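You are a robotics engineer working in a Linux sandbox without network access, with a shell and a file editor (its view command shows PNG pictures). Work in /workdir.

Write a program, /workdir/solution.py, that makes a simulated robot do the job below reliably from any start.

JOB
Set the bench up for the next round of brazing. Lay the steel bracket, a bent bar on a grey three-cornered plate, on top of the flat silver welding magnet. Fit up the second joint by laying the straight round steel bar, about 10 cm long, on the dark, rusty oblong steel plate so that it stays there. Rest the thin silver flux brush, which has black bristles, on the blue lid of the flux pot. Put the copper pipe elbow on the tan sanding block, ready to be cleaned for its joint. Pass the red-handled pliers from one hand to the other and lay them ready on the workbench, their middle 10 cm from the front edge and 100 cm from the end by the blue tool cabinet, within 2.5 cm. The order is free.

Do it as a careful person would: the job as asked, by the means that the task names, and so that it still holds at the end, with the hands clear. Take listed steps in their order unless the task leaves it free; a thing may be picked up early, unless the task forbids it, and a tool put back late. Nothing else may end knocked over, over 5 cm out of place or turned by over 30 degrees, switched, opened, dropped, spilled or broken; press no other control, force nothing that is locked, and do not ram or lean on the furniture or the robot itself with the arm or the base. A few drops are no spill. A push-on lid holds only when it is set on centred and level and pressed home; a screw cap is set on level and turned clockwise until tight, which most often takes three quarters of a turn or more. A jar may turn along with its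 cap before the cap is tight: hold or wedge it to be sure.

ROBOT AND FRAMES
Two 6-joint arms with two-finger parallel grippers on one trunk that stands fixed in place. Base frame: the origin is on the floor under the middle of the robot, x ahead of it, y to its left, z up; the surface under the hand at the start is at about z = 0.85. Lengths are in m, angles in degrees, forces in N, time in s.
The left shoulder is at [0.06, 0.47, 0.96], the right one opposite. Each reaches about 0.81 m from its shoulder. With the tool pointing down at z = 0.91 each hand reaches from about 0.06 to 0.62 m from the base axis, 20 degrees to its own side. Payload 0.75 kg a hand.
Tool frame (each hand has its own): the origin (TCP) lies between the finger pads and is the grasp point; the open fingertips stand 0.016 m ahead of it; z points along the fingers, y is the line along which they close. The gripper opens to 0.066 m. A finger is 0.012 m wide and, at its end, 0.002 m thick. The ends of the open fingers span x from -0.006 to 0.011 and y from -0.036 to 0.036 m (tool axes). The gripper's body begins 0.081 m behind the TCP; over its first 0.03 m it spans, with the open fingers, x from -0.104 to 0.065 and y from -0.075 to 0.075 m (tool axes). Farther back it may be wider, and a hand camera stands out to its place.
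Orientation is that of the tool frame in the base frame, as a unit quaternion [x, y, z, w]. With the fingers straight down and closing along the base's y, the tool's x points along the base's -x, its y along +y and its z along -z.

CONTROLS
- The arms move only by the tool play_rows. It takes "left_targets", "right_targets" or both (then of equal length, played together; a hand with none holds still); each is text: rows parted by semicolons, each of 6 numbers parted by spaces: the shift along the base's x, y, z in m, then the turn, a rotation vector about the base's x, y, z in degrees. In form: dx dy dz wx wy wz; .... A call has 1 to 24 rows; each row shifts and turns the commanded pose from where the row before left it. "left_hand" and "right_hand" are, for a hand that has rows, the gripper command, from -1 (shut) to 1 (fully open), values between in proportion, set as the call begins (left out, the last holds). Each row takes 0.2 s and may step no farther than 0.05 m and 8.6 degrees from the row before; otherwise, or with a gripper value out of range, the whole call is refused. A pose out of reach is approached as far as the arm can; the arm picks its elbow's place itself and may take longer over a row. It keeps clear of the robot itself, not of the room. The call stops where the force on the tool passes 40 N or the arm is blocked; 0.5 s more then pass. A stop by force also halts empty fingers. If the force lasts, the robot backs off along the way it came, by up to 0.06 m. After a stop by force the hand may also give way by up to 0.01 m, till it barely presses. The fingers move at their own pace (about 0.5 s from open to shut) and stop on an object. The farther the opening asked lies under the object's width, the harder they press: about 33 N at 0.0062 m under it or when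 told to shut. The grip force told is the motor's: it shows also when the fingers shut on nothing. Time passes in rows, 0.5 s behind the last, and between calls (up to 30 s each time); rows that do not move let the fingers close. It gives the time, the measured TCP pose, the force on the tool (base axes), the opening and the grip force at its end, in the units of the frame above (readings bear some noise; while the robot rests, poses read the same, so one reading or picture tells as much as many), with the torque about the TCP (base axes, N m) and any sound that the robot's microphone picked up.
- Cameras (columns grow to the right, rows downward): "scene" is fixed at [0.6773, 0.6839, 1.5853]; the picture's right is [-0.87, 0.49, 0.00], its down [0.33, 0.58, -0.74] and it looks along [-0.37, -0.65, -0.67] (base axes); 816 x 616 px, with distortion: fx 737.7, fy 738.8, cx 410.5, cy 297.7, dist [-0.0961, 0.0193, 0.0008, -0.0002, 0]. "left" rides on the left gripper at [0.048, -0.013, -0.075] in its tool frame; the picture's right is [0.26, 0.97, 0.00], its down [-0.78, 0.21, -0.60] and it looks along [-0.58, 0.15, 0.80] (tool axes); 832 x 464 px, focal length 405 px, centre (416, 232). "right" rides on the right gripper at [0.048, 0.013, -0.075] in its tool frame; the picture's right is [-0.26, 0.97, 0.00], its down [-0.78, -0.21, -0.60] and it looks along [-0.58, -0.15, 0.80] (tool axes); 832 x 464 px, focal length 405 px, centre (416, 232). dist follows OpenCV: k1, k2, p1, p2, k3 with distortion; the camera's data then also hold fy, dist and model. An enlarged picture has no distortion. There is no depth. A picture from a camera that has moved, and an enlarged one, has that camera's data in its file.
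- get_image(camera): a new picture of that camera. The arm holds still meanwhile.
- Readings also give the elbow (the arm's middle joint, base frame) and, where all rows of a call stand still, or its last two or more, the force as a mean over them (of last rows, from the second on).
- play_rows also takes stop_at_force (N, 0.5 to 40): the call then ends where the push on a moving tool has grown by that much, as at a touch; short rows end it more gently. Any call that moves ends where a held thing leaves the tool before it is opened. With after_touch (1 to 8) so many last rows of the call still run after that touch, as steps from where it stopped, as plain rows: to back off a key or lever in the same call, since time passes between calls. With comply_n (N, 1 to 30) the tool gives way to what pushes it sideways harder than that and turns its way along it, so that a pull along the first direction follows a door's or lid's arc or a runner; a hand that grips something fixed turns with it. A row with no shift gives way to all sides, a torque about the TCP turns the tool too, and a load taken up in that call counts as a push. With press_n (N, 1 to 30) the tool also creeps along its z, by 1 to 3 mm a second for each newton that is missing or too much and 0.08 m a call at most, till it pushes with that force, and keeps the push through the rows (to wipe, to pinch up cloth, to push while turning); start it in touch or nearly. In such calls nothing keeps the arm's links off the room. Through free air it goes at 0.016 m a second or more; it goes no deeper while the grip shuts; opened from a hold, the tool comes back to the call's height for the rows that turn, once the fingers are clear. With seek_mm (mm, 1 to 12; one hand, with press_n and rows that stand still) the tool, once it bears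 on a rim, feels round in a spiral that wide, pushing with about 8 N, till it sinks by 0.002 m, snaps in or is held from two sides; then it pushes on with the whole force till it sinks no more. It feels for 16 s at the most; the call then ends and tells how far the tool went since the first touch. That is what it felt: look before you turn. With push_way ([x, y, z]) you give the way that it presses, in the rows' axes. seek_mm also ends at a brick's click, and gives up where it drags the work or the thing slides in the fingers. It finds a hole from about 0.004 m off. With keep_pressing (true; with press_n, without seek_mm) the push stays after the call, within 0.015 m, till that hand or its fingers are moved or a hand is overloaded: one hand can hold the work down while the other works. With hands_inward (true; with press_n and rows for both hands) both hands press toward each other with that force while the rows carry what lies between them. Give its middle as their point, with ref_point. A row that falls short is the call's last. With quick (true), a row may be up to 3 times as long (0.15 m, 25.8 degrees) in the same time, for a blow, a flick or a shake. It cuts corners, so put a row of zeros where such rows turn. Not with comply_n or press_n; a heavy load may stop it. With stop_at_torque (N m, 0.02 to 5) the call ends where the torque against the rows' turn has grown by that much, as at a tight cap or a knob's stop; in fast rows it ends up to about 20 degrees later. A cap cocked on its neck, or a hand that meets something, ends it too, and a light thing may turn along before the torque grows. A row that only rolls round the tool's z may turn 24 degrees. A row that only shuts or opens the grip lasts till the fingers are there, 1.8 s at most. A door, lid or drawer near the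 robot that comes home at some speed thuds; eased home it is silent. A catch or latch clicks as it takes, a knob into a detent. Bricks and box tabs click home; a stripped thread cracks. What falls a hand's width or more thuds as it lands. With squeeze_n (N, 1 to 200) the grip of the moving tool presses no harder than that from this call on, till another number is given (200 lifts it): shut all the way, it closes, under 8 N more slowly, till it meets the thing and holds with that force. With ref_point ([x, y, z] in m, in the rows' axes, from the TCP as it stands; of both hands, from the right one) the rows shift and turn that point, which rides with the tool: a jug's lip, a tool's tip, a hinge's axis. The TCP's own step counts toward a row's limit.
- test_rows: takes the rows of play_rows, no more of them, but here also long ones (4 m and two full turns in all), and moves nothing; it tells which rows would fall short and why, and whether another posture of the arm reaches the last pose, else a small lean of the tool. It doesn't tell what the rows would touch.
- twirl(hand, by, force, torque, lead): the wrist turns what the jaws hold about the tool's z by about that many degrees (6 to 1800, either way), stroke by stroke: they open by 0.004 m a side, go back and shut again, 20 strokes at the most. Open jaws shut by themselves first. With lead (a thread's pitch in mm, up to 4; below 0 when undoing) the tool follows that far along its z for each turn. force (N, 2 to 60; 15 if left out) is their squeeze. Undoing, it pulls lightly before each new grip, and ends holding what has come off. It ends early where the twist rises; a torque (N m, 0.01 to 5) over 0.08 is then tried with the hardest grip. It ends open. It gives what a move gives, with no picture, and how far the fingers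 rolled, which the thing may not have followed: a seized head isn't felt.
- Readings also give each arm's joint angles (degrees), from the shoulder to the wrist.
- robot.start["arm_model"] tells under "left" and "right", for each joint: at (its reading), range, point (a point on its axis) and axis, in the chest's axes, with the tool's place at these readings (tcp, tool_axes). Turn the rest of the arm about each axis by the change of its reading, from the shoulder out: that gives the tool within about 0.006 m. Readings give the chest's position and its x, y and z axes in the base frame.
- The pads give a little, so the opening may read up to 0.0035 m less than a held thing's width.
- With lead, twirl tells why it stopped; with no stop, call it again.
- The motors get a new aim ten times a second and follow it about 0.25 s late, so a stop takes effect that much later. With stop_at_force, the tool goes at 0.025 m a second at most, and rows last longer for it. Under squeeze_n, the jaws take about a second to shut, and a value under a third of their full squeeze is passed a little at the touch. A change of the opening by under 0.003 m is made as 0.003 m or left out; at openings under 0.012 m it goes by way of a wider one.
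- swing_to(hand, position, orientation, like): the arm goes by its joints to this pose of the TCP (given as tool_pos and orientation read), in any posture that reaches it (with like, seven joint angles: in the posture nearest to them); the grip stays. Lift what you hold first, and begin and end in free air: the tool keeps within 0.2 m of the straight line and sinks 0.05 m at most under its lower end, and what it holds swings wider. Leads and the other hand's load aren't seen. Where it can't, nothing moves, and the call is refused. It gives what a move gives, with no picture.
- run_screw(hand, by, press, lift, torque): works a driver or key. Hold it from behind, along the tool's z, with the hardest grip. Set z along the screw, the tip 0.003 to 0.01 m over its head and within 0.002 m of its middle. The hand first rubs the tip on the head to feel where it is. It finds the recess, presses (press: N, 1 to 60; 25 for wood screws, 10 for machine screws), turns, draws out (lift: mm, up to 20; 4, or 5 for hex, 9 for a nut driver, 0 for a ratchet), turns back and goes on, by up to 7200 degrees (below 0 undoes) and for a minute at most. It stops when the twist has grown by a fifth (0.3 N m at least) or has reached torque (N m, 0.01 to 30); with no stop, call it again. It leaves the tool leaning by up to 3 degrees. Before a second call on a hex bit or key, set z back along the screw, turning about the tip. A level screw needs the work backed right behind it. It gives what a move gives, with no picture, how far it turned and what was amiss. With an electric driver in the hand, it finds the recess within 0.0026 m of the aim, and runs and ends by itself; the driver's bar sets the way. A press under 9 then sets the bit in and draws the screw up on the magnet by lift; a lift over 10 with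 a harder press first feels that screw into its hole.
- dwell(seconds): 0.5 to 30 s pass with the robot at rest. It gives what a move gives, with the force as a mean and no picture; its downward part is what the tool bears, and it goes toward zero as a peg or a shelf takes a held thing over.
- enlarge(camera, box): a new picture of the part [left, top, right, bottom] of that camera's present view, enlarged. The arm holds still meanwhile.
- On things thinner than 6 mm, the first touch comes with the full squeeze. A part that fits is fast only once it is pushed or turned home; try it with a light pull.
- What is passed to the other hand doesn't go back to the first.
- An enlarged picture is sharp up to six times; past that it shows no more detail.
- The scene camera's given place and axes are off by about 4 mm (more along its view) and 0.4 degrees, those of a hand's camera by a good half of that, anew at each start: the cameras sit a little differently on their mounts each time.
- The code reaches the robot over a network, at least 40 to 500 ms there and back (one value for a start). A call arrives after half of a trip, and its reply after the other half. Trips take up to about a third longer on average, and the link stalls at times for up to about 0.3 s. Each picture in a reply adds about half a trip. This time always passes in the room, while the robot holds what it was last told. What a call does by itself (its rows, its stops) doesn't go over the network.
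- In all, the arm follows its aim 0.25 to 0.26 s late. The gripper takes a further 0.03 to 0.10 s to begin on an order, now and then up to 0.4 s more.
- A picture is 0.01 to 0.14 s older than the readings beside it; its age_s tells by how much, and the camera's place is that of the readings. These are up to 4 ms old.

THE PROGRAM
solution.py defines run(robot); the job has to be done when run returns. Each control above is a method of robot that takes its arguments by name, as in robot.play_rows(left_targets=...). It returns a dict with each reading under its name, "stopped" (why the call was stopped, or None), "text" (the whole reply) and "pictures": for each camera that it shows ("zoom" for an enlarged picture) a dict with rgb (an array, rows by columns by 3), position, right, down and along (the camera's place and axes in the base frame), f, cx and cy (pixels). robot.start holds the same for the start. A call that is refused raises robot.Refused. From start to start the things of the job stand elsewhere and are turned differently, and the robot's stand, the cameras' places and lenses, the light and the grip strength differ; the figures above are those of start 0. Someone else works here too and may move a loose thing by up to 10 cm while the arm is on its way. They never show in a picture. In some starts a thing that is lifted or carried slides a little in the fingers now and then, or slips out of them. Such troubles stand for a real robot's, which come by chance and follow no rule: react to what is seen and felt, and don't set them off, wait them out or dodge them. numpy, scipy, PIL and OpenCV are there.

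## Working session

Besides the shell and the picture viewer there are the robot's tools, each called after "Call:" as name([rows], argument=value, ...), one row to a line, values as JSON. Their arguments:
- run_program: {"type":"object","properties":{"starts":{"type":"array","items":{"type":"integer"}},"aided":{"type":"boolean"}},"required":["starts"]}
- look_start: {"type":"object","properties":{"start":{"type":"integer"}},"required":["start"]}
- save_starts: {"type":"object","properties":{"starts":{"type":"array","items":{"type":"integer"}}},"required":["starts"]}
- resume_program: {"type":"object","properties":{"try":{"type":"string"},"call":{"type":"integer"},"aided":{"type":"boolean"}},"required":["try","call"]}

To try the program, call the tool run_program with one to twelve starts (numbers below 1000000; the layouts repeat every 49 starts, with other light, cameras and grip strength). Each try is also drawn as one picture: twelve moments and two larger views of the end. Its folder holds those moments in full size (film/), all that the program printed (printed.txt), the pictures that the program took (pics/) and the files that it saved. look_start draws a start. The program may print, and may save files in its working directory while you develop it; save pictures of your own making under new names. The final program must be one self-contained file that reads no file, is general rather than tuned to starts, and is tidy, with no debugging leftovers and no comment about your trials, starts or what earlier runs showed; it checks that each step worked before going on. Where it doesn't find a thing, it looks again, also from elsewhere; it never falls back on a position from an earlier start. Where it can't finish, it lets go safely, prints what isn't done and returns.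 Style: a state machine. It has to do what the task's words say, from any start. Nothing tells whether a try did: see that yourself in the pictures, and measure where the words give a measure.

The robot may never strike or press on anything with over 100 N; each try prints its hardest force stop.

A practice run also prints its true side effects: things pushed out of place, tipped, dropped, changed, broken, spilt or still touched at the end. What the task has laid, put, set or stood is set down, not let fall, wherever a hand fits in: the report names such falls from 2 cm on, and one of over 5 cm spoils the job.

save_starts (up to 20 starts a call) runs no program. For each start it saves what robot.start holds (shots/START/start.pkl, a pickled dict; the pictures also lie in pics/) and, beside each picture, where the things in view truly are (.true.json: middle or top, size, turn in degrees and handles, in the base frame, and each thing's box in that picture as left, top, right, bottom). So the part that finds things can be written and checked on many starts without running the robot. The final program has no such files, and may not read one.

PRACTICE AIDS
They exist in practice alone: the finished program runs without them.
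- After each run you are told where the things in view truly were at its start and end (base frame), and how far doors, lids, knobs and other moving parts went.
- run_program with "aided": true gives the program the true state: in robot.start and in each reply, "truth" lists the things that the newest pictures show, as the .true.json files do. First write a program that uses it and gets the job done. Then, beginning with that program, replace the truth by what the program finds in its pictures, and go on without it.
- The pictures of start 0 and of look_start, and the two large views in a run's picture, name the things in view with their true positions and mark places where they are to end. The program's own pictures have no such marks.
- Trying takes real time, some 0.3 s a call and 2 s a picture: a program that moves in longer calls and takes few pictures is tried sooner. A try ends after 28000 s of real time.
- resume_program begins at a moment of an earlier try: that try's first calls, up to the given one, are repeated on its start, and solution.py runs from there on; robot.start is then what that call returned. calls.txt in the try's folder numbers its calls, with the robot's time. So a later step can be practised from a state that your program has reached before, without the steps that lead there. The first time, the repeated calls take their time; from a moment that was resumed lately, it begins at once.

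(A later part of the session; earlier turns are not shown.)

```bash
cd /workdir && wc -l src/* && cat src/p2_motion.py
```

```text
    9 src/dev.py
  599 src/p1_vision.py
  366 src/p2_motion.py
  297 src/p3_plan.py
  419 src/p4_job.py
 1690 total


# ---------------------------------------------------------------------------------------------
# The hand, in mm in the tool frame.

class Mishap(Exception):
    """A step has not gone as planned."""


def tool_axes(yaw, tilt, lean=0.0):
    """Fingers down, their tips swung forward by `tilt` and sideways by `lean`."""
    return Rotation.from_euler("ZXY", (yaw, lean, 180 - tilt), degrees=True).as_matrix()


def prism(*sections):
    """The corners of a body between two sections (x from, x to, y from, y to, z)."""
    return np.array([[[(x, y, z) for y in (y0, y1)] for x in (x0, x1)]
                     for x0, x1, y0, y1, z in sections], float) * MM


def box(x0, x1, y0, y1, z0, z1):
    return prism((x0, x1, y0, y1, z0), (x0, x1, y0, y1, z1))


def skin(corners, spacing):
    """Points all over a prism's faces."""
    blends = []
    for axis in range(3):
        length = np.linalg.norm(np.diff(corners, axis=axis), axis=-1).max()
        shares = np.linspace(0, 1, int(np.ceil(length / spacing)) + 1)
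        blends.append(np.c_[1 - shares, shares])
    points = np.einsum("ai,bj,ck,ijkx->abcx", *blends, corners)
    outer = np.ones(points.shape[:3], bool)
    outer[1:-1, 1:-1, 1:-1] = False
    return points[outer]


FINGER = [prism((-4, 9, 0, 2.5, 16), (-11, 15, 1, 10, -4)),
          prism((-11, 15, 1, 10, -4), (-27, 29, 3, 27, -50)),
          prism((-27, 29, 3, 27, -50), (-22, 22, 3, 27, -76))]
BODY = [box(-30, 30, -77, 77, -75, -110), box(38, 65, -26, 26, -70, -100), box(-32, 32, -32, 32, -110, -235),
        box(-112, -55, -26, 26, -88, -142), box(-55, -30, -15, 15, -112, -140)]
FINGER_SKIN = np.concatenate([skin(part, spacing * MM) for part, spacing in zip(FINGER, (5, 10, 14))])
BODY_SKIN = np.concatenate([skin(part, 15 * MM) for part in BODY])
FINGERTIP = FINGER[0][0].reshape(-1, 3)
WIDEST = 66 * MM


def both_fingers(points, opening):
    points = points.reshape(-1, 3) + (0, opening / 2, 0)
    return [points, points * (1, -1, 1)]


def hand_skin(opening):
    return np.concatenate(both_fingers(FINGER_SKIN, opening) + [BODY_SKIN])


def allowance(points):
    """How far points of the hand may lie from where they are thought to be."""
    return 1.5 * MM + 0.03 * np.linalg.norm(points, axis=1)


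# ---------------------------------------------------------------------------------------------
# The arms.

class Posture:
    """How an arm stands when its readings give this pose."""

    UPPER, FORE, HAND, CRANK = 0.306, 0.300, 0.200, 11.3
    FRICTION = np.array([0.17, 0.42, 0.50, 0.30, 0.33, 0.15])               # degrees
    FRICTION_PER_TORQUE = np.array([0.0, 0.09, 0.0, 0.0, 0.0, 0.0])         # degrees per N m
    SAG = np.array([0.0, 0.175, 0.07, 0.3, 0.3, 0.0])

    def __init__(self, shoulder, pose):
        self.shoulder, self.pose = shoulder, pose
        self.wrist = pose[:3, 3] - self.HAND * pose[:3, 2]
        x, y, z = self.wrist - shoulder
        self.heading, self.span = np.arctan2(y, x), np.sqrt(x * x + y * y + z * z)
        pitch, excess = np.arctan2(np.hypot(x, y), z), self.UPPER ** 2 - self.FORE ** 2
        upper = pitch - np.arccos(np.clip((self.span ** 2 + excess) / (2 * self.UPPER * self.span), -1, 1))
        fore = pitch + np.arccos(np.clip((self.span ** 2 - excess) / (2 * self.FORE * self.span), -1, 1))
        ahead = np.array([np.cos(self.heading), np.sin(self.heading), 0.0])
        self.elbow = shoulder + self.UPPER * (np.sin(upper) * ahead + np.cos(upper) * UP)
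        self.links = np.array([np.cos(fore) * ahead - np.sin(fore) * UP, (-ahead[1], ahead[0], 0.0),
                               np.sin(fore) * ahead + np.cos(fore) * UP])
        local = self.links @ pose[:3, :3]
        self.angles = np.degrees([self.heading, upper, fore - upper, np.arctan2(local[1, 2], local[0, 2]),
                                  np.arccos(np.clip(local[2, 2], -1, 1)),
                                  np.arctan2(local[2, 1], -local[2, 0])]) + (0, -self.CRANK, self.CRANK, 0, 0, 0)

    @classmethod
    def tool_pose(cls, shoulder, angles):
        heading, upper, elbow, twist, bend, roll = angles
        wrist = shoulder + spin("z", heading) @ (cls.UPPER * spin("y", upper + cls.CRANK)[:, 2]
                                                 + cls.FORE * spin("y", upper + elbow)[:, 2])
        axes = spin("ZY", (heading, upper + elbow)) @ spin("ZYZ", (twist, bend, roll))
        return frame(wrist + cls.HAND * axes[:, 2], axes)

    def strain(self):
        """0 for an easy posture, more near a limit, infinite past it."""
        heading, upper, _, twist, bend, roll = self.angles
        room = np.array([(0.590 - self.span) / 0.045, (self.span - 0.16) / 0.08, (68 - upper) / 6,
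                         (upper + 75) / 20, (120 - abs(heading)) / 20, (100 - abs(twist)) / 50,
                         (bend - 12) / 20, (123 - bend) / 10, (168 - abs(roll)) / 25,
                         (np.hypot(*(self.wrist - self.shoulder)[:2]) - 0.12) / 0.08])
        return np.inf if room.min() < 0 else 2 * (np.maximum(1 - room, 0) ** 2).sum()

    def yaw(self):
        """The tool's yaw, counted on through full turns as the last joint goes."""
        about = self.angles[0] - self.angles[5]
        return about + wrap(np.degrees(np.arctan2(-self.pose[0, 1], self.pose[1, 1])) - about)

    def bones(self):
        """Points along the middle of the upper arm and the forearm."""
        return np.r_[np.linspace(self.shoulder, self.elbow, 8), np.linspace(self.elbow, self.wrist, 10)]

    def joints(self):
        """The joints' axes, and a point on each."""
        twist = np.radians(self.angles[3])
        bend_axis = np.cos(twist) * self.links[1] - np.sin(twist) * self.links[0]
        return (np.array([UP, self.links[1], self.links[1], self.links[2], bend_axis, self.pose[:3, 2]]),
                np.array([self.shoulder, self.shoulder, self.elbow] + [self.wrist] * 3))

    def jacobian(self):
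        axes, pivots = self.joints()
        return np.c_[np.cross(axes, self.pose[:3, 3] - pivots), axes].T

    def lag(self, directions):
        """By how many degrees weight and friction keep joints that move so from their commands."""
        axes, pivots = self.joints()
        middles = (self.shoulder + self.elbow) / 2, (self.elbow + self.wrist) / 2, (self.wrist + self.pose[:3, 3]) / 2
        torques = sum(np.cross(middle - pivots, -weight * UP) * (np.arange(6) < borne)[:, None]
                      for middle, weight, borne in zip(middles, (7.8, 7.8, 9.8), (2, 3, 6)))
        torques = (torques * axes).sum(1)
        return directions * (self.FRICTION + self.FRICTION_PER_TORQUE * np.abs(torques)) - self.SAG * torques


def spot_jacobian(camera, spots, pivot):
    """How spots seen on the bench move with a twist of the camera about a pivot."""
    rays = spots - camera
    moves = np.concatenate([np.tile(np.eye(3), (len(spots), 1, 1)),
                            np.cross(np.eye(3), (spots - pivot)[:, None])], 1)
    moves -= moves[..., 2:] * (rays / rays[:, 2:])[:, None]
    return moves[..., :2].transpose(0, 2, 1).reshape(-1, 6)


class Calibration:
    """A Kalman filter for how far the hands are from their readings, and the map from the room.

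    The unknowns are in units of their usual sizes: six for the fixed camera and, for each arm,
    offsets and sags of the joints, a twist of the hand, one of its camera and a passing rest.
    """

    DEGREE = np.radians(1.0)
    SCENE = np.repeat([5 * MM, 0.4 * DEGREE], 3)
    HAND = np.repeat([8 * MM, 0.5 * DEGREE], 3)
    MOUNT = np.repeat([1.5 * MM, 0.25 * DEGREE], 3)
    REST = np.repeat([1.0 * MM, 0.3 * DEGREE], 3)
    NOISE = np.repeat([0.7 * MM, 0.3 * DEGREE], 3)
    PER_ARM = 27

    def __init__(self, scene_position):
        self.scene_position = scene_position
        self.values = np.zeros(6 + 2 * self.PER_ARM)
        self.spread = np.eye(len(self.values))
        self.last = {}

    def map_error(self, spots):
        return -spot_jacobian(self.scene_position, spots, self.scene_position) * self.SCENE

    def on_map(self, spot):
        """Where a spot on the bench lies on the map."""
        return spot + np.r_[self.map_error(spot[None]) @ self.values[:6], 0]

    def kept(self, arm, posture):
        """The share of the passing rest that holds at this posture."""
        change = posture.angles - self.last.get(arm, np.inf)
        return np.exp(-0.5 * (change ** 2).sum() / 25 ** 2)

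    def effects(self, arm, posture, camera):
        """The twist of the tool, or of the tool as its camera tells it, for each unknown."""
        tool, jacobian = posture.pose[:3, 3], posture.jacobian()
        axes = np.kron(np.eye(2), posture.pose[:3, :3])
        spots = np.r_[tool[:2], BENCH_Z] + 0.06 * STAR
        above = np.r_[tool[:2], max(tool[2], BENCH_Z) + 0.08]
        effects = np.zeros((6, len(self.values)))
        effects[:, :6] = np.linalg.lstsq(spot_jacobian(above, spots, tool), self.map_error(spots), None)[0]
        sagging = jacobian[:, [1, 2, 4]]
        effects[:, self.own(arm)] = np.c_[
            jacobian * 2 * self.DEGREE, sagging * sagging[2] * 2 * self.DEGREE, axes * self.HAND,
            axes * self.MOUNT * camera, np.diag(self.REST) * self.kept(arm, posture)]
        return effects

    def own(self, arm):
        first = 6 + self.PER_ARM * (arm.side == "right")
        return slice(first, first + self.PER_ARM)

    def error(self, arm, posture, camera=False, mapped=True):
        first = 0 if mapped else 6
        return self.effects(arm, posture, camera)[:, first:] @ self.values[first:]

    def doubt(self, arm, posture):
        """By how many degrees the camera may be turned from where it is expected."""
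        effects = self.effects(arm, posture, True)[3:]
        return 2.5 * np.degrees(np.sqrt(np.diag(effects @ self.spread @ effects.T).max()))

    def learn(self, arm, camera, fix):
        """Takes in how a fix differs from the camera's pose as read, unless it is far out."""
        posture = arm.posture
        twist = twist_between(posture.pose, fix.view.pose @ np.linalg.inv(camera) @ posture.pose)
        lever = np.eye(6)
        lever[:3, 3:] = np.cross(np.eye(3), posture.pose[:3, 3] - camera[:3, 3]).T
        noise = lever @ fix.spread @ lever.T + np.diag(self.NOISE ** 2)
        kept, stop = np.ones(len(self.values)), self.own(arm).stop
        kept[stop - 6:stop] = self.kept(arm, posture)
        self.values *= kept
        self.spread = self.spread * np.outer(kept, kept) + np.diag(1 - kept ** 2)
        self.last[arm] = posture.angles
        effects = self.effects(arm, posture, True)
        surprise = twist - effects @ self.values
        weight = np.linalg.inv(effects @ self.spread @ effects.T + noise)
        if surprise @ weight @ surprise > 120:
            return False
        gain = self.spread @ effects.T @ weight
        self.values += gain @ surprise
        self.spread -= gain @ effects @ self.spread
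        return True


class Arm:
    """One arm. Its poses are given on the map; only `reading` is as the robot reports it."""

    BRISK, CAREFUL, GENTLE = (0.040, 8.0), (0.022, 6.0), (0.006, 3.0)      # m and degrees a row
    PLAY = np.array([0.08, 0.08, 0.12, 0.25, 0.25, 0.25])                  # no joint turns back for less

    def __init__(self, robot, side, readings, calibration):
        self.robot, self.side, self.readings, self.calibration = robot, side, readings, calibration
        self.shoulder = np.add(readings["chest position"], readings["arm_model"][side]["point"][1])
        picture = readings["pictures"][side]
        camera = View.of(picture, 1.0)
        self.camera = camera.at(np.linalg.inv(self.reading) @ camera.pose)      # in the tool frame
        self.forget_command()

    @property
    def reading(self):
        axes = Rotation.from_quat(self.readings[f"{self.side}_orientation"]).as_matrix()
        return frame(self.readings[f"{self.side}_tool_pos"], axes)

    @property
    def posture(self):
        return Posture(self.shoulder, self.reading)

    @property
    def pose(self):
        return nudged(self.reading, self.calibration.error(self, self.posture))

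    @property
    def width(self):
        return self.readings[f"{self.side}_width"]

    def posture_for(self, pose):
        posture = Posture(self.shoulder, pose)
        for _ in range(2):
            posture = Posture(self.shoulder, nudged(pose, -self.calibration.error(self, posture)))
        return posture

    def way(self, start, end, pace):
        """Poses from one to the other, easing in and out, without passing the last joint's stop."""
        yaws = [Posture(self.shoulder, pose).yaw() for pose in (start, end)]
        first, last = (spin("z", -yaw) @ pose[:3, :3] for yaw, pose in zip(yaws, (start, end)))
        bend = Rotation.from_matrix(last @ first.T).as_rotvec()
        shift, turn = end[:3, 3] - start[:3, 3], yaws[1] - yaws[0]
        rows = max(np.linalg.norm(shift) / pace[0], np.linalg.norm(np.degrees(bend) + turn * UP) / pace[1])
        shares = np.r_[0, 0.4, np.ones(int(rows)), 0.6].cumsum() if rows > 1 else np.arange(2.0)
        return [frame(start[:3, 3] + share * shift,
                      spin("z", yaws[0] + share * turn) @ Rotation.from_rotvec(share * bend).as_matrix() @ first)
                for share in shares / shares[-1]]

    def play(self, commands, **more):
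        """Takes the commanded pose through these poses, in rows that are short enough."""
        rows = []
        for command in commands:
            row = twist_between(self.command, command) * np.repeat([1, np.degrees(1)], 3)
            count = 1 + int(max(np.linalg.norm(row[:3]) / 0.049, np.linalg.norm(row[3:]) / 8.5))
            rows += [" ".join(f"{value:.5f}" for value in row / count)] * count
            self.command = command
        for first in range(0, len(rows), 24):
            targets = {f"{self.side}_targets": ";".join(rows[first:first + 24])}
            self.readings.update(self.robot.play_rows(**targets, **more))
            if self.readings["stopped"]:
                self.forget_command()
                raise Mishap(f"the {self.side} arm stopped: {self.readings['stopped']}")

    def forget_command(self):
        """Takes a guess for the commanded pose."""
        self.directions, self.offsets, self.anchored = np.zeros(6), np.zeros(6), False
        self.command = Posture.tool_pose(self.shoulder, self.posture.angles + self.posture.lag(0))

    def anchor(self):
        """In free air: makes the commanded pose the one that is guessed."""
        if not self.anchored:
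            self.readings.update(self.robot.swing_to(
                hand=self.side, position=self.command[:3, 3].tolist(), like=self.readings[f"{self.side}_joint angles"],
                orientation=Rotation.from_matrix(self.command[:3, :3]).as_quat().tolist()))
            self.anchored = True

    def commands_for(self, poses):
        """What leads the readings through these poses: each joint is commanded ahead by its lag."""
        angles, commands = self.posture.angles, []
        for pose in poses:
            posture = Posture(self.shoulder, pose)
            change = posture.angles - angles
            directions = np.where(np.abs(change) > self.PLAY, np.sign(change), self.directions)
            if not commands and (directions != self.directions).any():
                commands.append(angles + self.posture.lag(directions))
            angles = np.where(change * directions > 0, posture.angles, angles)
            self.directions = directions
            commands.append(angles + posture.lag(directions))
        return [Posture.tool_pose(self.shoulder, command + self.offsets) for command in commands]

    def move(self, goal, pace, tolerance=np.inf):
        """Goes straight to a pose through free air, and mends up to three times what is left of it."""
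        target = self.posture_for(goal).pose
        for _ in range(4):
            self.play(self.commands_for(self.way(self.reading, target, pace)[1:]))
            lag = Posture(self.shoulder, self.command).angles - self.posture.angles
            self.offsets = np.clip(lag - self.posture.lag(self.directions), -2.5, 2.5)
            if np.linalg.norm(twist_between(self.reading, target) * np.repeat([1, 0.1], 3)) < tolerance:
                break

    def touch_down(self, goal):
        """Sinks till the fingertips or the load rest where they should."""
        self.move(shifted(goal, 20 * MM * UP), self.GENTLE, 3 * MM)
        self.move(shifted(goal, 8 * MM * UP), self.GENTLE)
        aim, height = self.reading, self.pose[2, 3] - goal[2, 3]
        while height > -10 * MM:
            step = max(2 * MM, height - 2 * MM)
            aim, height = shifted(aim, -step * UP), height - step
            self.play(self.commands_for([aim]))
            if self.reading[2, 3] - aim[2, 3] > 3 * MM:
                if self.pose[2, 3] - goal[2, 3] < 8 * MM:
                    return
                break
        raise Mishap(f"the {self.side} hand did not meet the surface where it should")

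    def ease_off(self):
        """Raises the command bit by bit, till the hand just leaves what it presses on."""
        height = self.reading[2, 3]
        command = self.commands_for([shifted(self.reading, 4 * MM * UP)])[-1]
        for short in np.arange(7, -8, -1.5) * MM:
            self.play([shifted(command, -short * UP)])
            if self.reading[2, 3] > height + 0.4 * MM:
                break

    def set_opening(self, opening):
        self.play([self.command] * 3, **{f"{self.side}_hand": float(np.clip(2 * opening / WIDEST - 1, -1, 1))})

    def solids(self, fingers_only=False):
        """Convex sets of points that cover the arm as it stands."""
        pose, posture = self.pose, self.posture
        solids = [carry(pose, points) for part in FINGER for points in both_fingers(part, self.width)]
        if not fingers_only:
            cube = box(-45, 45, -45, 45, -45, 45).reshape(-1, 3)
            solids += [carry(pose, part.reshape(-1, 3)) for part in BODY]
            solids += [np.r_[cube + posture.elbow, cube + end] for end in (posture.shoulder, posture.wrist)]
        return solids
```

```bash
cd /workdir && cat src/p3_plan.py
```

```text
# ---------------------------------------------------------------------------------------------
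# The bench as it is known, and plans for the hands.

SUPPORTS = {BRACKET: MAGNET, BAR: PLATE, ELBOW: BLOCK, PLIERS: None, BRUSH: LID}     # in order of work
SEARCH_ORDER = (LID, BLOCK, PLIERS, MAGNET, BRICK, TORCH, PLATE, BRACKET, ELBOW, BRUSH, BAR)
FROM_FRONT, FROM_END = 0.10, 1.00           # where the pliers are laid
HOVER = 35 * MM
CRUISE = BENCH_Z + 0.085                    # a hand on its way clears any loose thing at this height


@dataclass
class Grasp:
    arm: Arm
    shape: Shape
    grip: Grip
    opening: float
    hold: np.ndarray        # the tool's pose in the thing's frame
    cost: float


@dataclass
class Plan:
    grasp: Grasp
    place: np.ndarray       # the thing's pose at the end
    cost: float
    taker: Grasp = None     # the other hand's grasp and the thing's pose while it is passed
    meeting: np.ndarray = None


def cheapest(options, rate):
    """The best of (least cost, option) pairs and its cost, with what `rate` adds to that."""
    best, least = None, np.inf
    for cost, option in sorted(options, key=lambda pair: pair[0]):
        if cost >= least:
            break
        cost += rate(option)
        if cost < least:
            best, least = option, cost
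    return best, least


def crowding(gap, wanted):
    """The cost of having less room than is wanted."""
    return np.inf if gap < -3 * MM else 10 * ramp(gap, wanted, -3 * MM) ** 2


def turn_between(first, second):
    return np.degrees(np.linalg.norm(twist_between(first, second)[3:]))


def backed(pose, distance):
    return shifted(pose, -distance * pose[:3, 2])


class Planner:
    def __init__(self, arms):
        self.arms = arms
        self.things = {}        # shape: pose on the map
        self.front = None       # x of the bench's front edge
        self.goal = None        # of the pliers

    def middle(self, shape):
        return carry(self.things[shape], shape.middle)

    def target(self, shape):
        """Where the thing's middle is to lie, or None if that is not known."""
        support = SUPPORTS[shape]
        if support is None:
            return self.goal
        return self.middle(support) + support.top * UP if support in self.things else None

    def gap(self, points, margins, skip=()):
        """The least distance of points, less their margins, from the things on the bench."""
        low, high = points.min(0) - 0.09, points.max(0) + 0.09
        gaps = [(shape.gaps(pose, points) - margins).min() for shape, pose in self.things.items()
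                if shape not in skip and pose[2, 3] + shape.top > low[2]
                and (np.abs(pose[:2, 3].clip(low[:2], high[:2]) - pose[:2, 3]) < shape.radius).all()]
        return min(gaps, default=0.04)

    def room(self, posture, pose, opening, skip=(), load=None):
        """The gap between an arm with its load and what stands about."""
        hand = hand_skin(opening)
        points, margins = carry(pose, hand), allowance(hand)
        gap = min((points[:, 2] - margins)[-len(BODY_SKIN):].min() - BENCH_Z, self.gap(points, margins, skip),
                  self.gap(posture.bones(), 0.05, skip))
        if load:
            balls = load.shape.balls[::2]
            points = carry(pose @ np.linalg.inv(load.hold), balls[:, :3])
            gap = min(gap, self.gap(points, balls[:, 3] + 3 * MM, skip))
        return gap

    def rate(self, arm, pose, opening, wanted, skip=(), load=None):
        """The cost of having a hand at a pose."""
        if Posture(arm.shoulder, pose).span > 0.63:
            return np.inf
        posture = arm.posture_for(pose)
        strain = posture.strain()
        if strain == np.inf:
            return strain
        return strain + crowding(self.room(posture, pose, opening, skip, load), wanted)

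    def rate_contact(self, grasp, where, skip):
        """The cost of holding a thing where it lies, and of hovering over that."""
        pose = where @ grasp.hold
        cost = self.rate(grasp.arm, pose, grasp.opening, 14 * MM, skip)
        if cost < np.inf:
            cost += 0.5 * grasp.arm.posture_for(shifted(pose, HOVER * UP)).strain()
        return cost

    def grasps(self, shape, arm):
        """All ways to take a thing with the fingertips down on what bears it."""
        leans = (0, -10, 10) if shape is not PLIERS else (0,)
        for grip, flip, tilt, lean, narrow in itertools.product(
                shape.grips, (-90, 90), (0, 12, -12, 24, -24, 34, -34, 42, 49), leans, (0, 1)):
            axes = tool_axes(grip.closing + flip, tilt, lean)
            opening = (grip.opening - narrow * 0.4 * (grip.opening - grip.width)) * MM
            height = -(np.concatenate(both_fingers(FINGERTIP, grip.width * MM)) @ axes[2]).min()
            pad = np.r_[np.multiply(grip.point, MM), shape.level]
            hold = frame(pad + axes[:, 2] * (height - pad[2]) / axes[2, 2], axes)
            hand = hand_skin(opening)
            gap = (shape.gaps(np.eye(4), carry(hold, hand)) - allowance(hand)).min()
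            cost = grip.cost + (tilt / 28) ** 2 + 0.6 * abs(lean) + 1.5 * narrow + 0.5 * crowding(gap, 4 * MM)
            if cost < np.inf:
                yield Grasp(arm, shape, grip, opening, hold, cost)

    def places(self, shape):
        """The poses in which a thing may end, with their costs."""
        support, target, places = SUPPORTS[shape], self.target(shape), []
        shifts = np.r_[[np.zeros(3)], 12 * MM * STAR, 24 * MM * STAR] if support else np.zeros((1, 3))
        under = self.things[support] if support else np.eye(4)
        for shift in shifts @ under[:3, :3].T:
            if support and support.beside(under, (target + shift)[None])[0] > -22 * MM:
                continue
            for yaw in range(0, 360, 20 if shift.any() else 10):
                axes = spin("z", yaw + yaw_of(under))
                place = frame(target + shift - axes @ shape.middle, axes)
                points, radii = carry(place, shape.balls[:, :3]), shape.balls[:, 3]
                cost = crowding(self.gap(points, radii + 3 * MM, (shape, support)), 20 * MM)
                if support:
                    overhang = support.beside(under, points) + radii + 6 * MM
                    cost += 600 * np.maximum(overhang, 0).mean() * (support is not LID)
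                    cost += 2 * ramp(self.gap(points * (1, 1, 0), radii, (shape, support)), 15 * MM, 0)
                places.append((cost + 150 * np.linalg.norm(shift), place))
        return places

    def place_for(self, grasp, start, places):
        """The best place for a thing that is held so and comes from the pose `start`, and its cost."""
        shape, support = grasp.shape, SUPPORTS[grasp.shape]
        costs, poses = (np.array(column) for column in zip(*places))
        wrists = (poses @ backed(grasp.hold, Posture.HAND))[:, :3, 3]
        costs[np.linalg.norm(wrists - grasp.arm.shoulder, axis=1) > 0.62] = np.inf
        costs += np.abs(wrap(np.degrees(np.arctan2(poses[:, 1, 0], poses[:, 0, 0])) - yaw_of(start))) / 120
        skip = (shape,)
        if poses[0, 2, 3] > BENCH_Z + MM:
            skip = (shape, support)
            tips = (poses @ np.r_[np.multiply(grasp.grip.point, MM), 0, 1])[:, :3]
            costs += 3 * ramp(support.beside(self.things[support], tips), -12 * MM, 0)
        return cheapest(zip(costs, poses), lambda place: self.rate_contact(grasp, place, skip))

    def plan(self, shape, arms, places):
        """The best way to take a thing to one of these places with one of these arms, or None."""
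        start, ends = self.things[shape], {}

        def rate(grasp):
            cost = self.rate_contact(grasp, start, (shape,))
            if cost < np.inf:
                ends[id(grasp)], more = self.place_for(grasp, start, places)
                cost += more
            return cost

        grasp, cost = cheapest([(grasp.cost, grasp) for arm in arms for grasp in self.grasps(shape, arm)], rate)
        return grasp and Plan(grasp, ends[id(grasp)], cost)

    def plan_relay(self, shape, arms):
        """A way to a free spot on the bench from which the thing can be taken on, or None."""
        ends, onward, spots = self.places(shape), [], []
        for arm in arms:
            grasps = [(grasp.cost + self.place_for(grasp, np.eye(4), ends)[1], grasp)
                      for grasp in self.grasps(shape, arm)]
            onward += sorted(grasps, key=lambda pair: pair[0])[:4]
        for x, y, yaw in itertools.product(np.arange(0.04, 0.25, 0.04), np.arange(-0.25, 0.26, 0.05),
                                           range(0, 360, 45)):
            spot = lying(self.front + 0.04 + x, y, BENCH_Z, yaw)
            points = carry(spot, shape.balls[:, :3])
            cost = crowding(self.gap(points, shape.balls[:, 3] + 10 * MM, (shape,)), 30 * MM)
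            if cost < 3 and points[:, 0].min() > self.front + 0.03:
                cost += cheapest(onward, lambda grasp: self.rate_contact(grasp, spot, (shape,)))[1]
                spots.append((cost + 2, spot))
        return self.plan(shape, arms, spots) if spots else None

    def plan_passing(self, shape):
        """The best way for one hand to pick a thing up and for the other to lay it down, or None."""
        start, places, pairs = self.things[shape], self.places(shape), []
        for giver, taker in itertools.permutations(self.arms):
            picks = [(grasp.cost + self.rate_contact(grasp, start, (shape,)), grasp)
                     for grasp in self.grasps(shape, giver)]
            picks = [pick for pick in picks if pick[0] < np.inf]
            for grasp in self.grasps(shape, taker) if picks else ():
                place, cost = self.place_for(grasp, np.eye(4), places)
                pairs += [(first + grasp.cost + cost, Plan(pick, place, 0, grasp)) for first, pick in picks
                          if np.linalg.norm(np.subtract(pick.grip.point, grasp.grip.point)) > 60]

        def rate(plan):
            cost = crowding(self.between_hands(plan.grasp, plan.taker), 22 * MM)
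            if cost < np.inf:
                plan.meeting, more = self.meeting_for(plan)
                cost += more
            return cost

        plan, cost = cheapest(pairs, rate)
        if plan:
            plan.cost = cost / 2
        return plan

    @staticmethod
    def between_hands(giver, taker):
        """The least gap between two hands while the one comes and the other goes."""
        hand = hand_skin(WIDEST)
        first, second = (np.concatenate([carry(backed(grasp.hold, step), hand) for step in steps])
                         for grasp, steps in ((giver, (0, 0.03)), (taker, (0,))))
        coming = cKDTree(first[:len(hand)]).query(carry(backed(taker.hold, 0.03), hand))[0].min()
        return min(cKDTree(first).query(second)[0].min(), coming) - 12 * MM

    def meeting_for(self, plan):
        """A pose for the thing, low over the bench, at which both hands can hold it."""
        shape = plan.grasp.shape

        def rate(meeting):
            cost = 0.0
            for grasp, load in ((plan.taker, None), (plan.grasp, plan.grasp)):
                pose = meeting @ grasp.hold
                if cost < np.inf:
                    cost += self.rate(grasp.arm, pose, WIDEST, 25 * MM, (shape,), load)
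                if cost < np.inf:
                    cost += 0.5 * grasp.arm.posture_for(backed(pose, 0.06)).strain()
            return cost

        options = [(15 * height + 3 * np.hypot(x, y) + abs(turn) / 90,
                    frame(self.goal + (x, y, height), spin("z", turn) @ plan.place[:3, :3]))
                   for x, y, height, turn in itertools.product(
                       (0.0, 0.04), (0.0, 0.05, 0.10, 0.15), (0.045, 0.07, 0.10), (0, -20, 20, -45, 45))]
        return cheapest(options, rate)

    def viewpoint(self, arm, point, like):
        """A pose, turned much like the given one, from which the hand's camera sees a point."""
        yaw = np.degrees(np.arctan2(-like[0, 1], like[1, 1]))
        tilt = np.degrees(np.arctan2(-like[2, 0], -like[2, 2]))
        outward = wrap(np.degrees(arm.posture_for(like).heading) - yaw)
        options = []
        for share, lean, slant, distance in itertools.product(
                (0, 0.5, 1), {0, 12, 24, round(tilt)}, (26, 36, 46), (0.20, 0.17, 0.24)):
            axes = tool_axes(yaw + share * outward, lean)
            ray = axes @ spin("y", -slant) @ unit(np.array([0, -5 * arm.camera.pose[1, 3], 1]))
            pose = frame(point - distance * ray - axes @ arm.camera.pose[:3, 3], axes)
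            if pose[2, 3] > point[2] + 0.055:
                options.append((share * abs(outward) / 40 + abs(lean - tilt) / 25 + abs(distance - 0.2) * 15
                                + max(lean + slant - 30, 0) / 10, pose))
        return cheapest(options, lambda pose: self.rate(arm, pose, arm.width, 30 * MM))[0]

    def route(self, arm, goal, load):
        """Poses by way of which the hand goes to a goal, as low as is clear of everything."""
        start, opening = arm.pose, arm.width

        def within_reach(pose, height):
            pose = shifted(pose, max(height - pose[2, 3], 0) * UP)
            posture = arm.posture_for(pose)
            inward = unit((arm.shoulder - posture.wrist) * (1, 1, 0))
            return shifted(pose, 1.3 * max(posture.span - 0.575, 0) * inward)

        def rate(corners):
            cost = 0.0
            for first, second in zip([start] + corners, corners):
                poses = arm.way(first, second, (0.025, 12))
                for before, pose in zip(poses, poses[1:]):
                    posture = arm.posture_for(pose)
                    length = np.linalg.norm(twist_between(before, pose) * np.repeat([1, 0.1], 3))
                    gap = self.room(posture, pose, opening, (), load)
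                    cost += length * (25 * crowding(max(gap, -3 * MM), 25 * MM) + 1e4 * max(-gap, 0)
                                      + min(posture.strain(), 300) / 3)
            return cost

        options, lowest = [], min(start[2, 3], goal[2, 3])
        if np.linalg.norm((goal - start)[:2, 3]) > 0.07:
            lowest = max(lowest, CRUISE)
        for rise in np.arange(0, max(1.10 - lowest, 0.01), 0.025):
            up, over = within_reach(start, lowest + rise), within_reach(goal, lowest + rise)
            half = arm.way(up, over, (0.01, 2))
            half = half[len(half) // 2]
            drawn_in = shifted(half, (min(0.36 - half[0, 3], 0.10), 0, 0))
            options += [(6 * rise, [up, over, goal]), (6 * rise + 2, [up, drawn_in, over, goal])]
        corners, cost = cheapest(options, rate)
        if cost > 40:
            raise Mishap(f"no clear way for the {arm.side} hand")
        return [second for first, second in zip([start] + corners, corners)
                if np.abs(twist_between(first, second)).max() > 1e-4]
```

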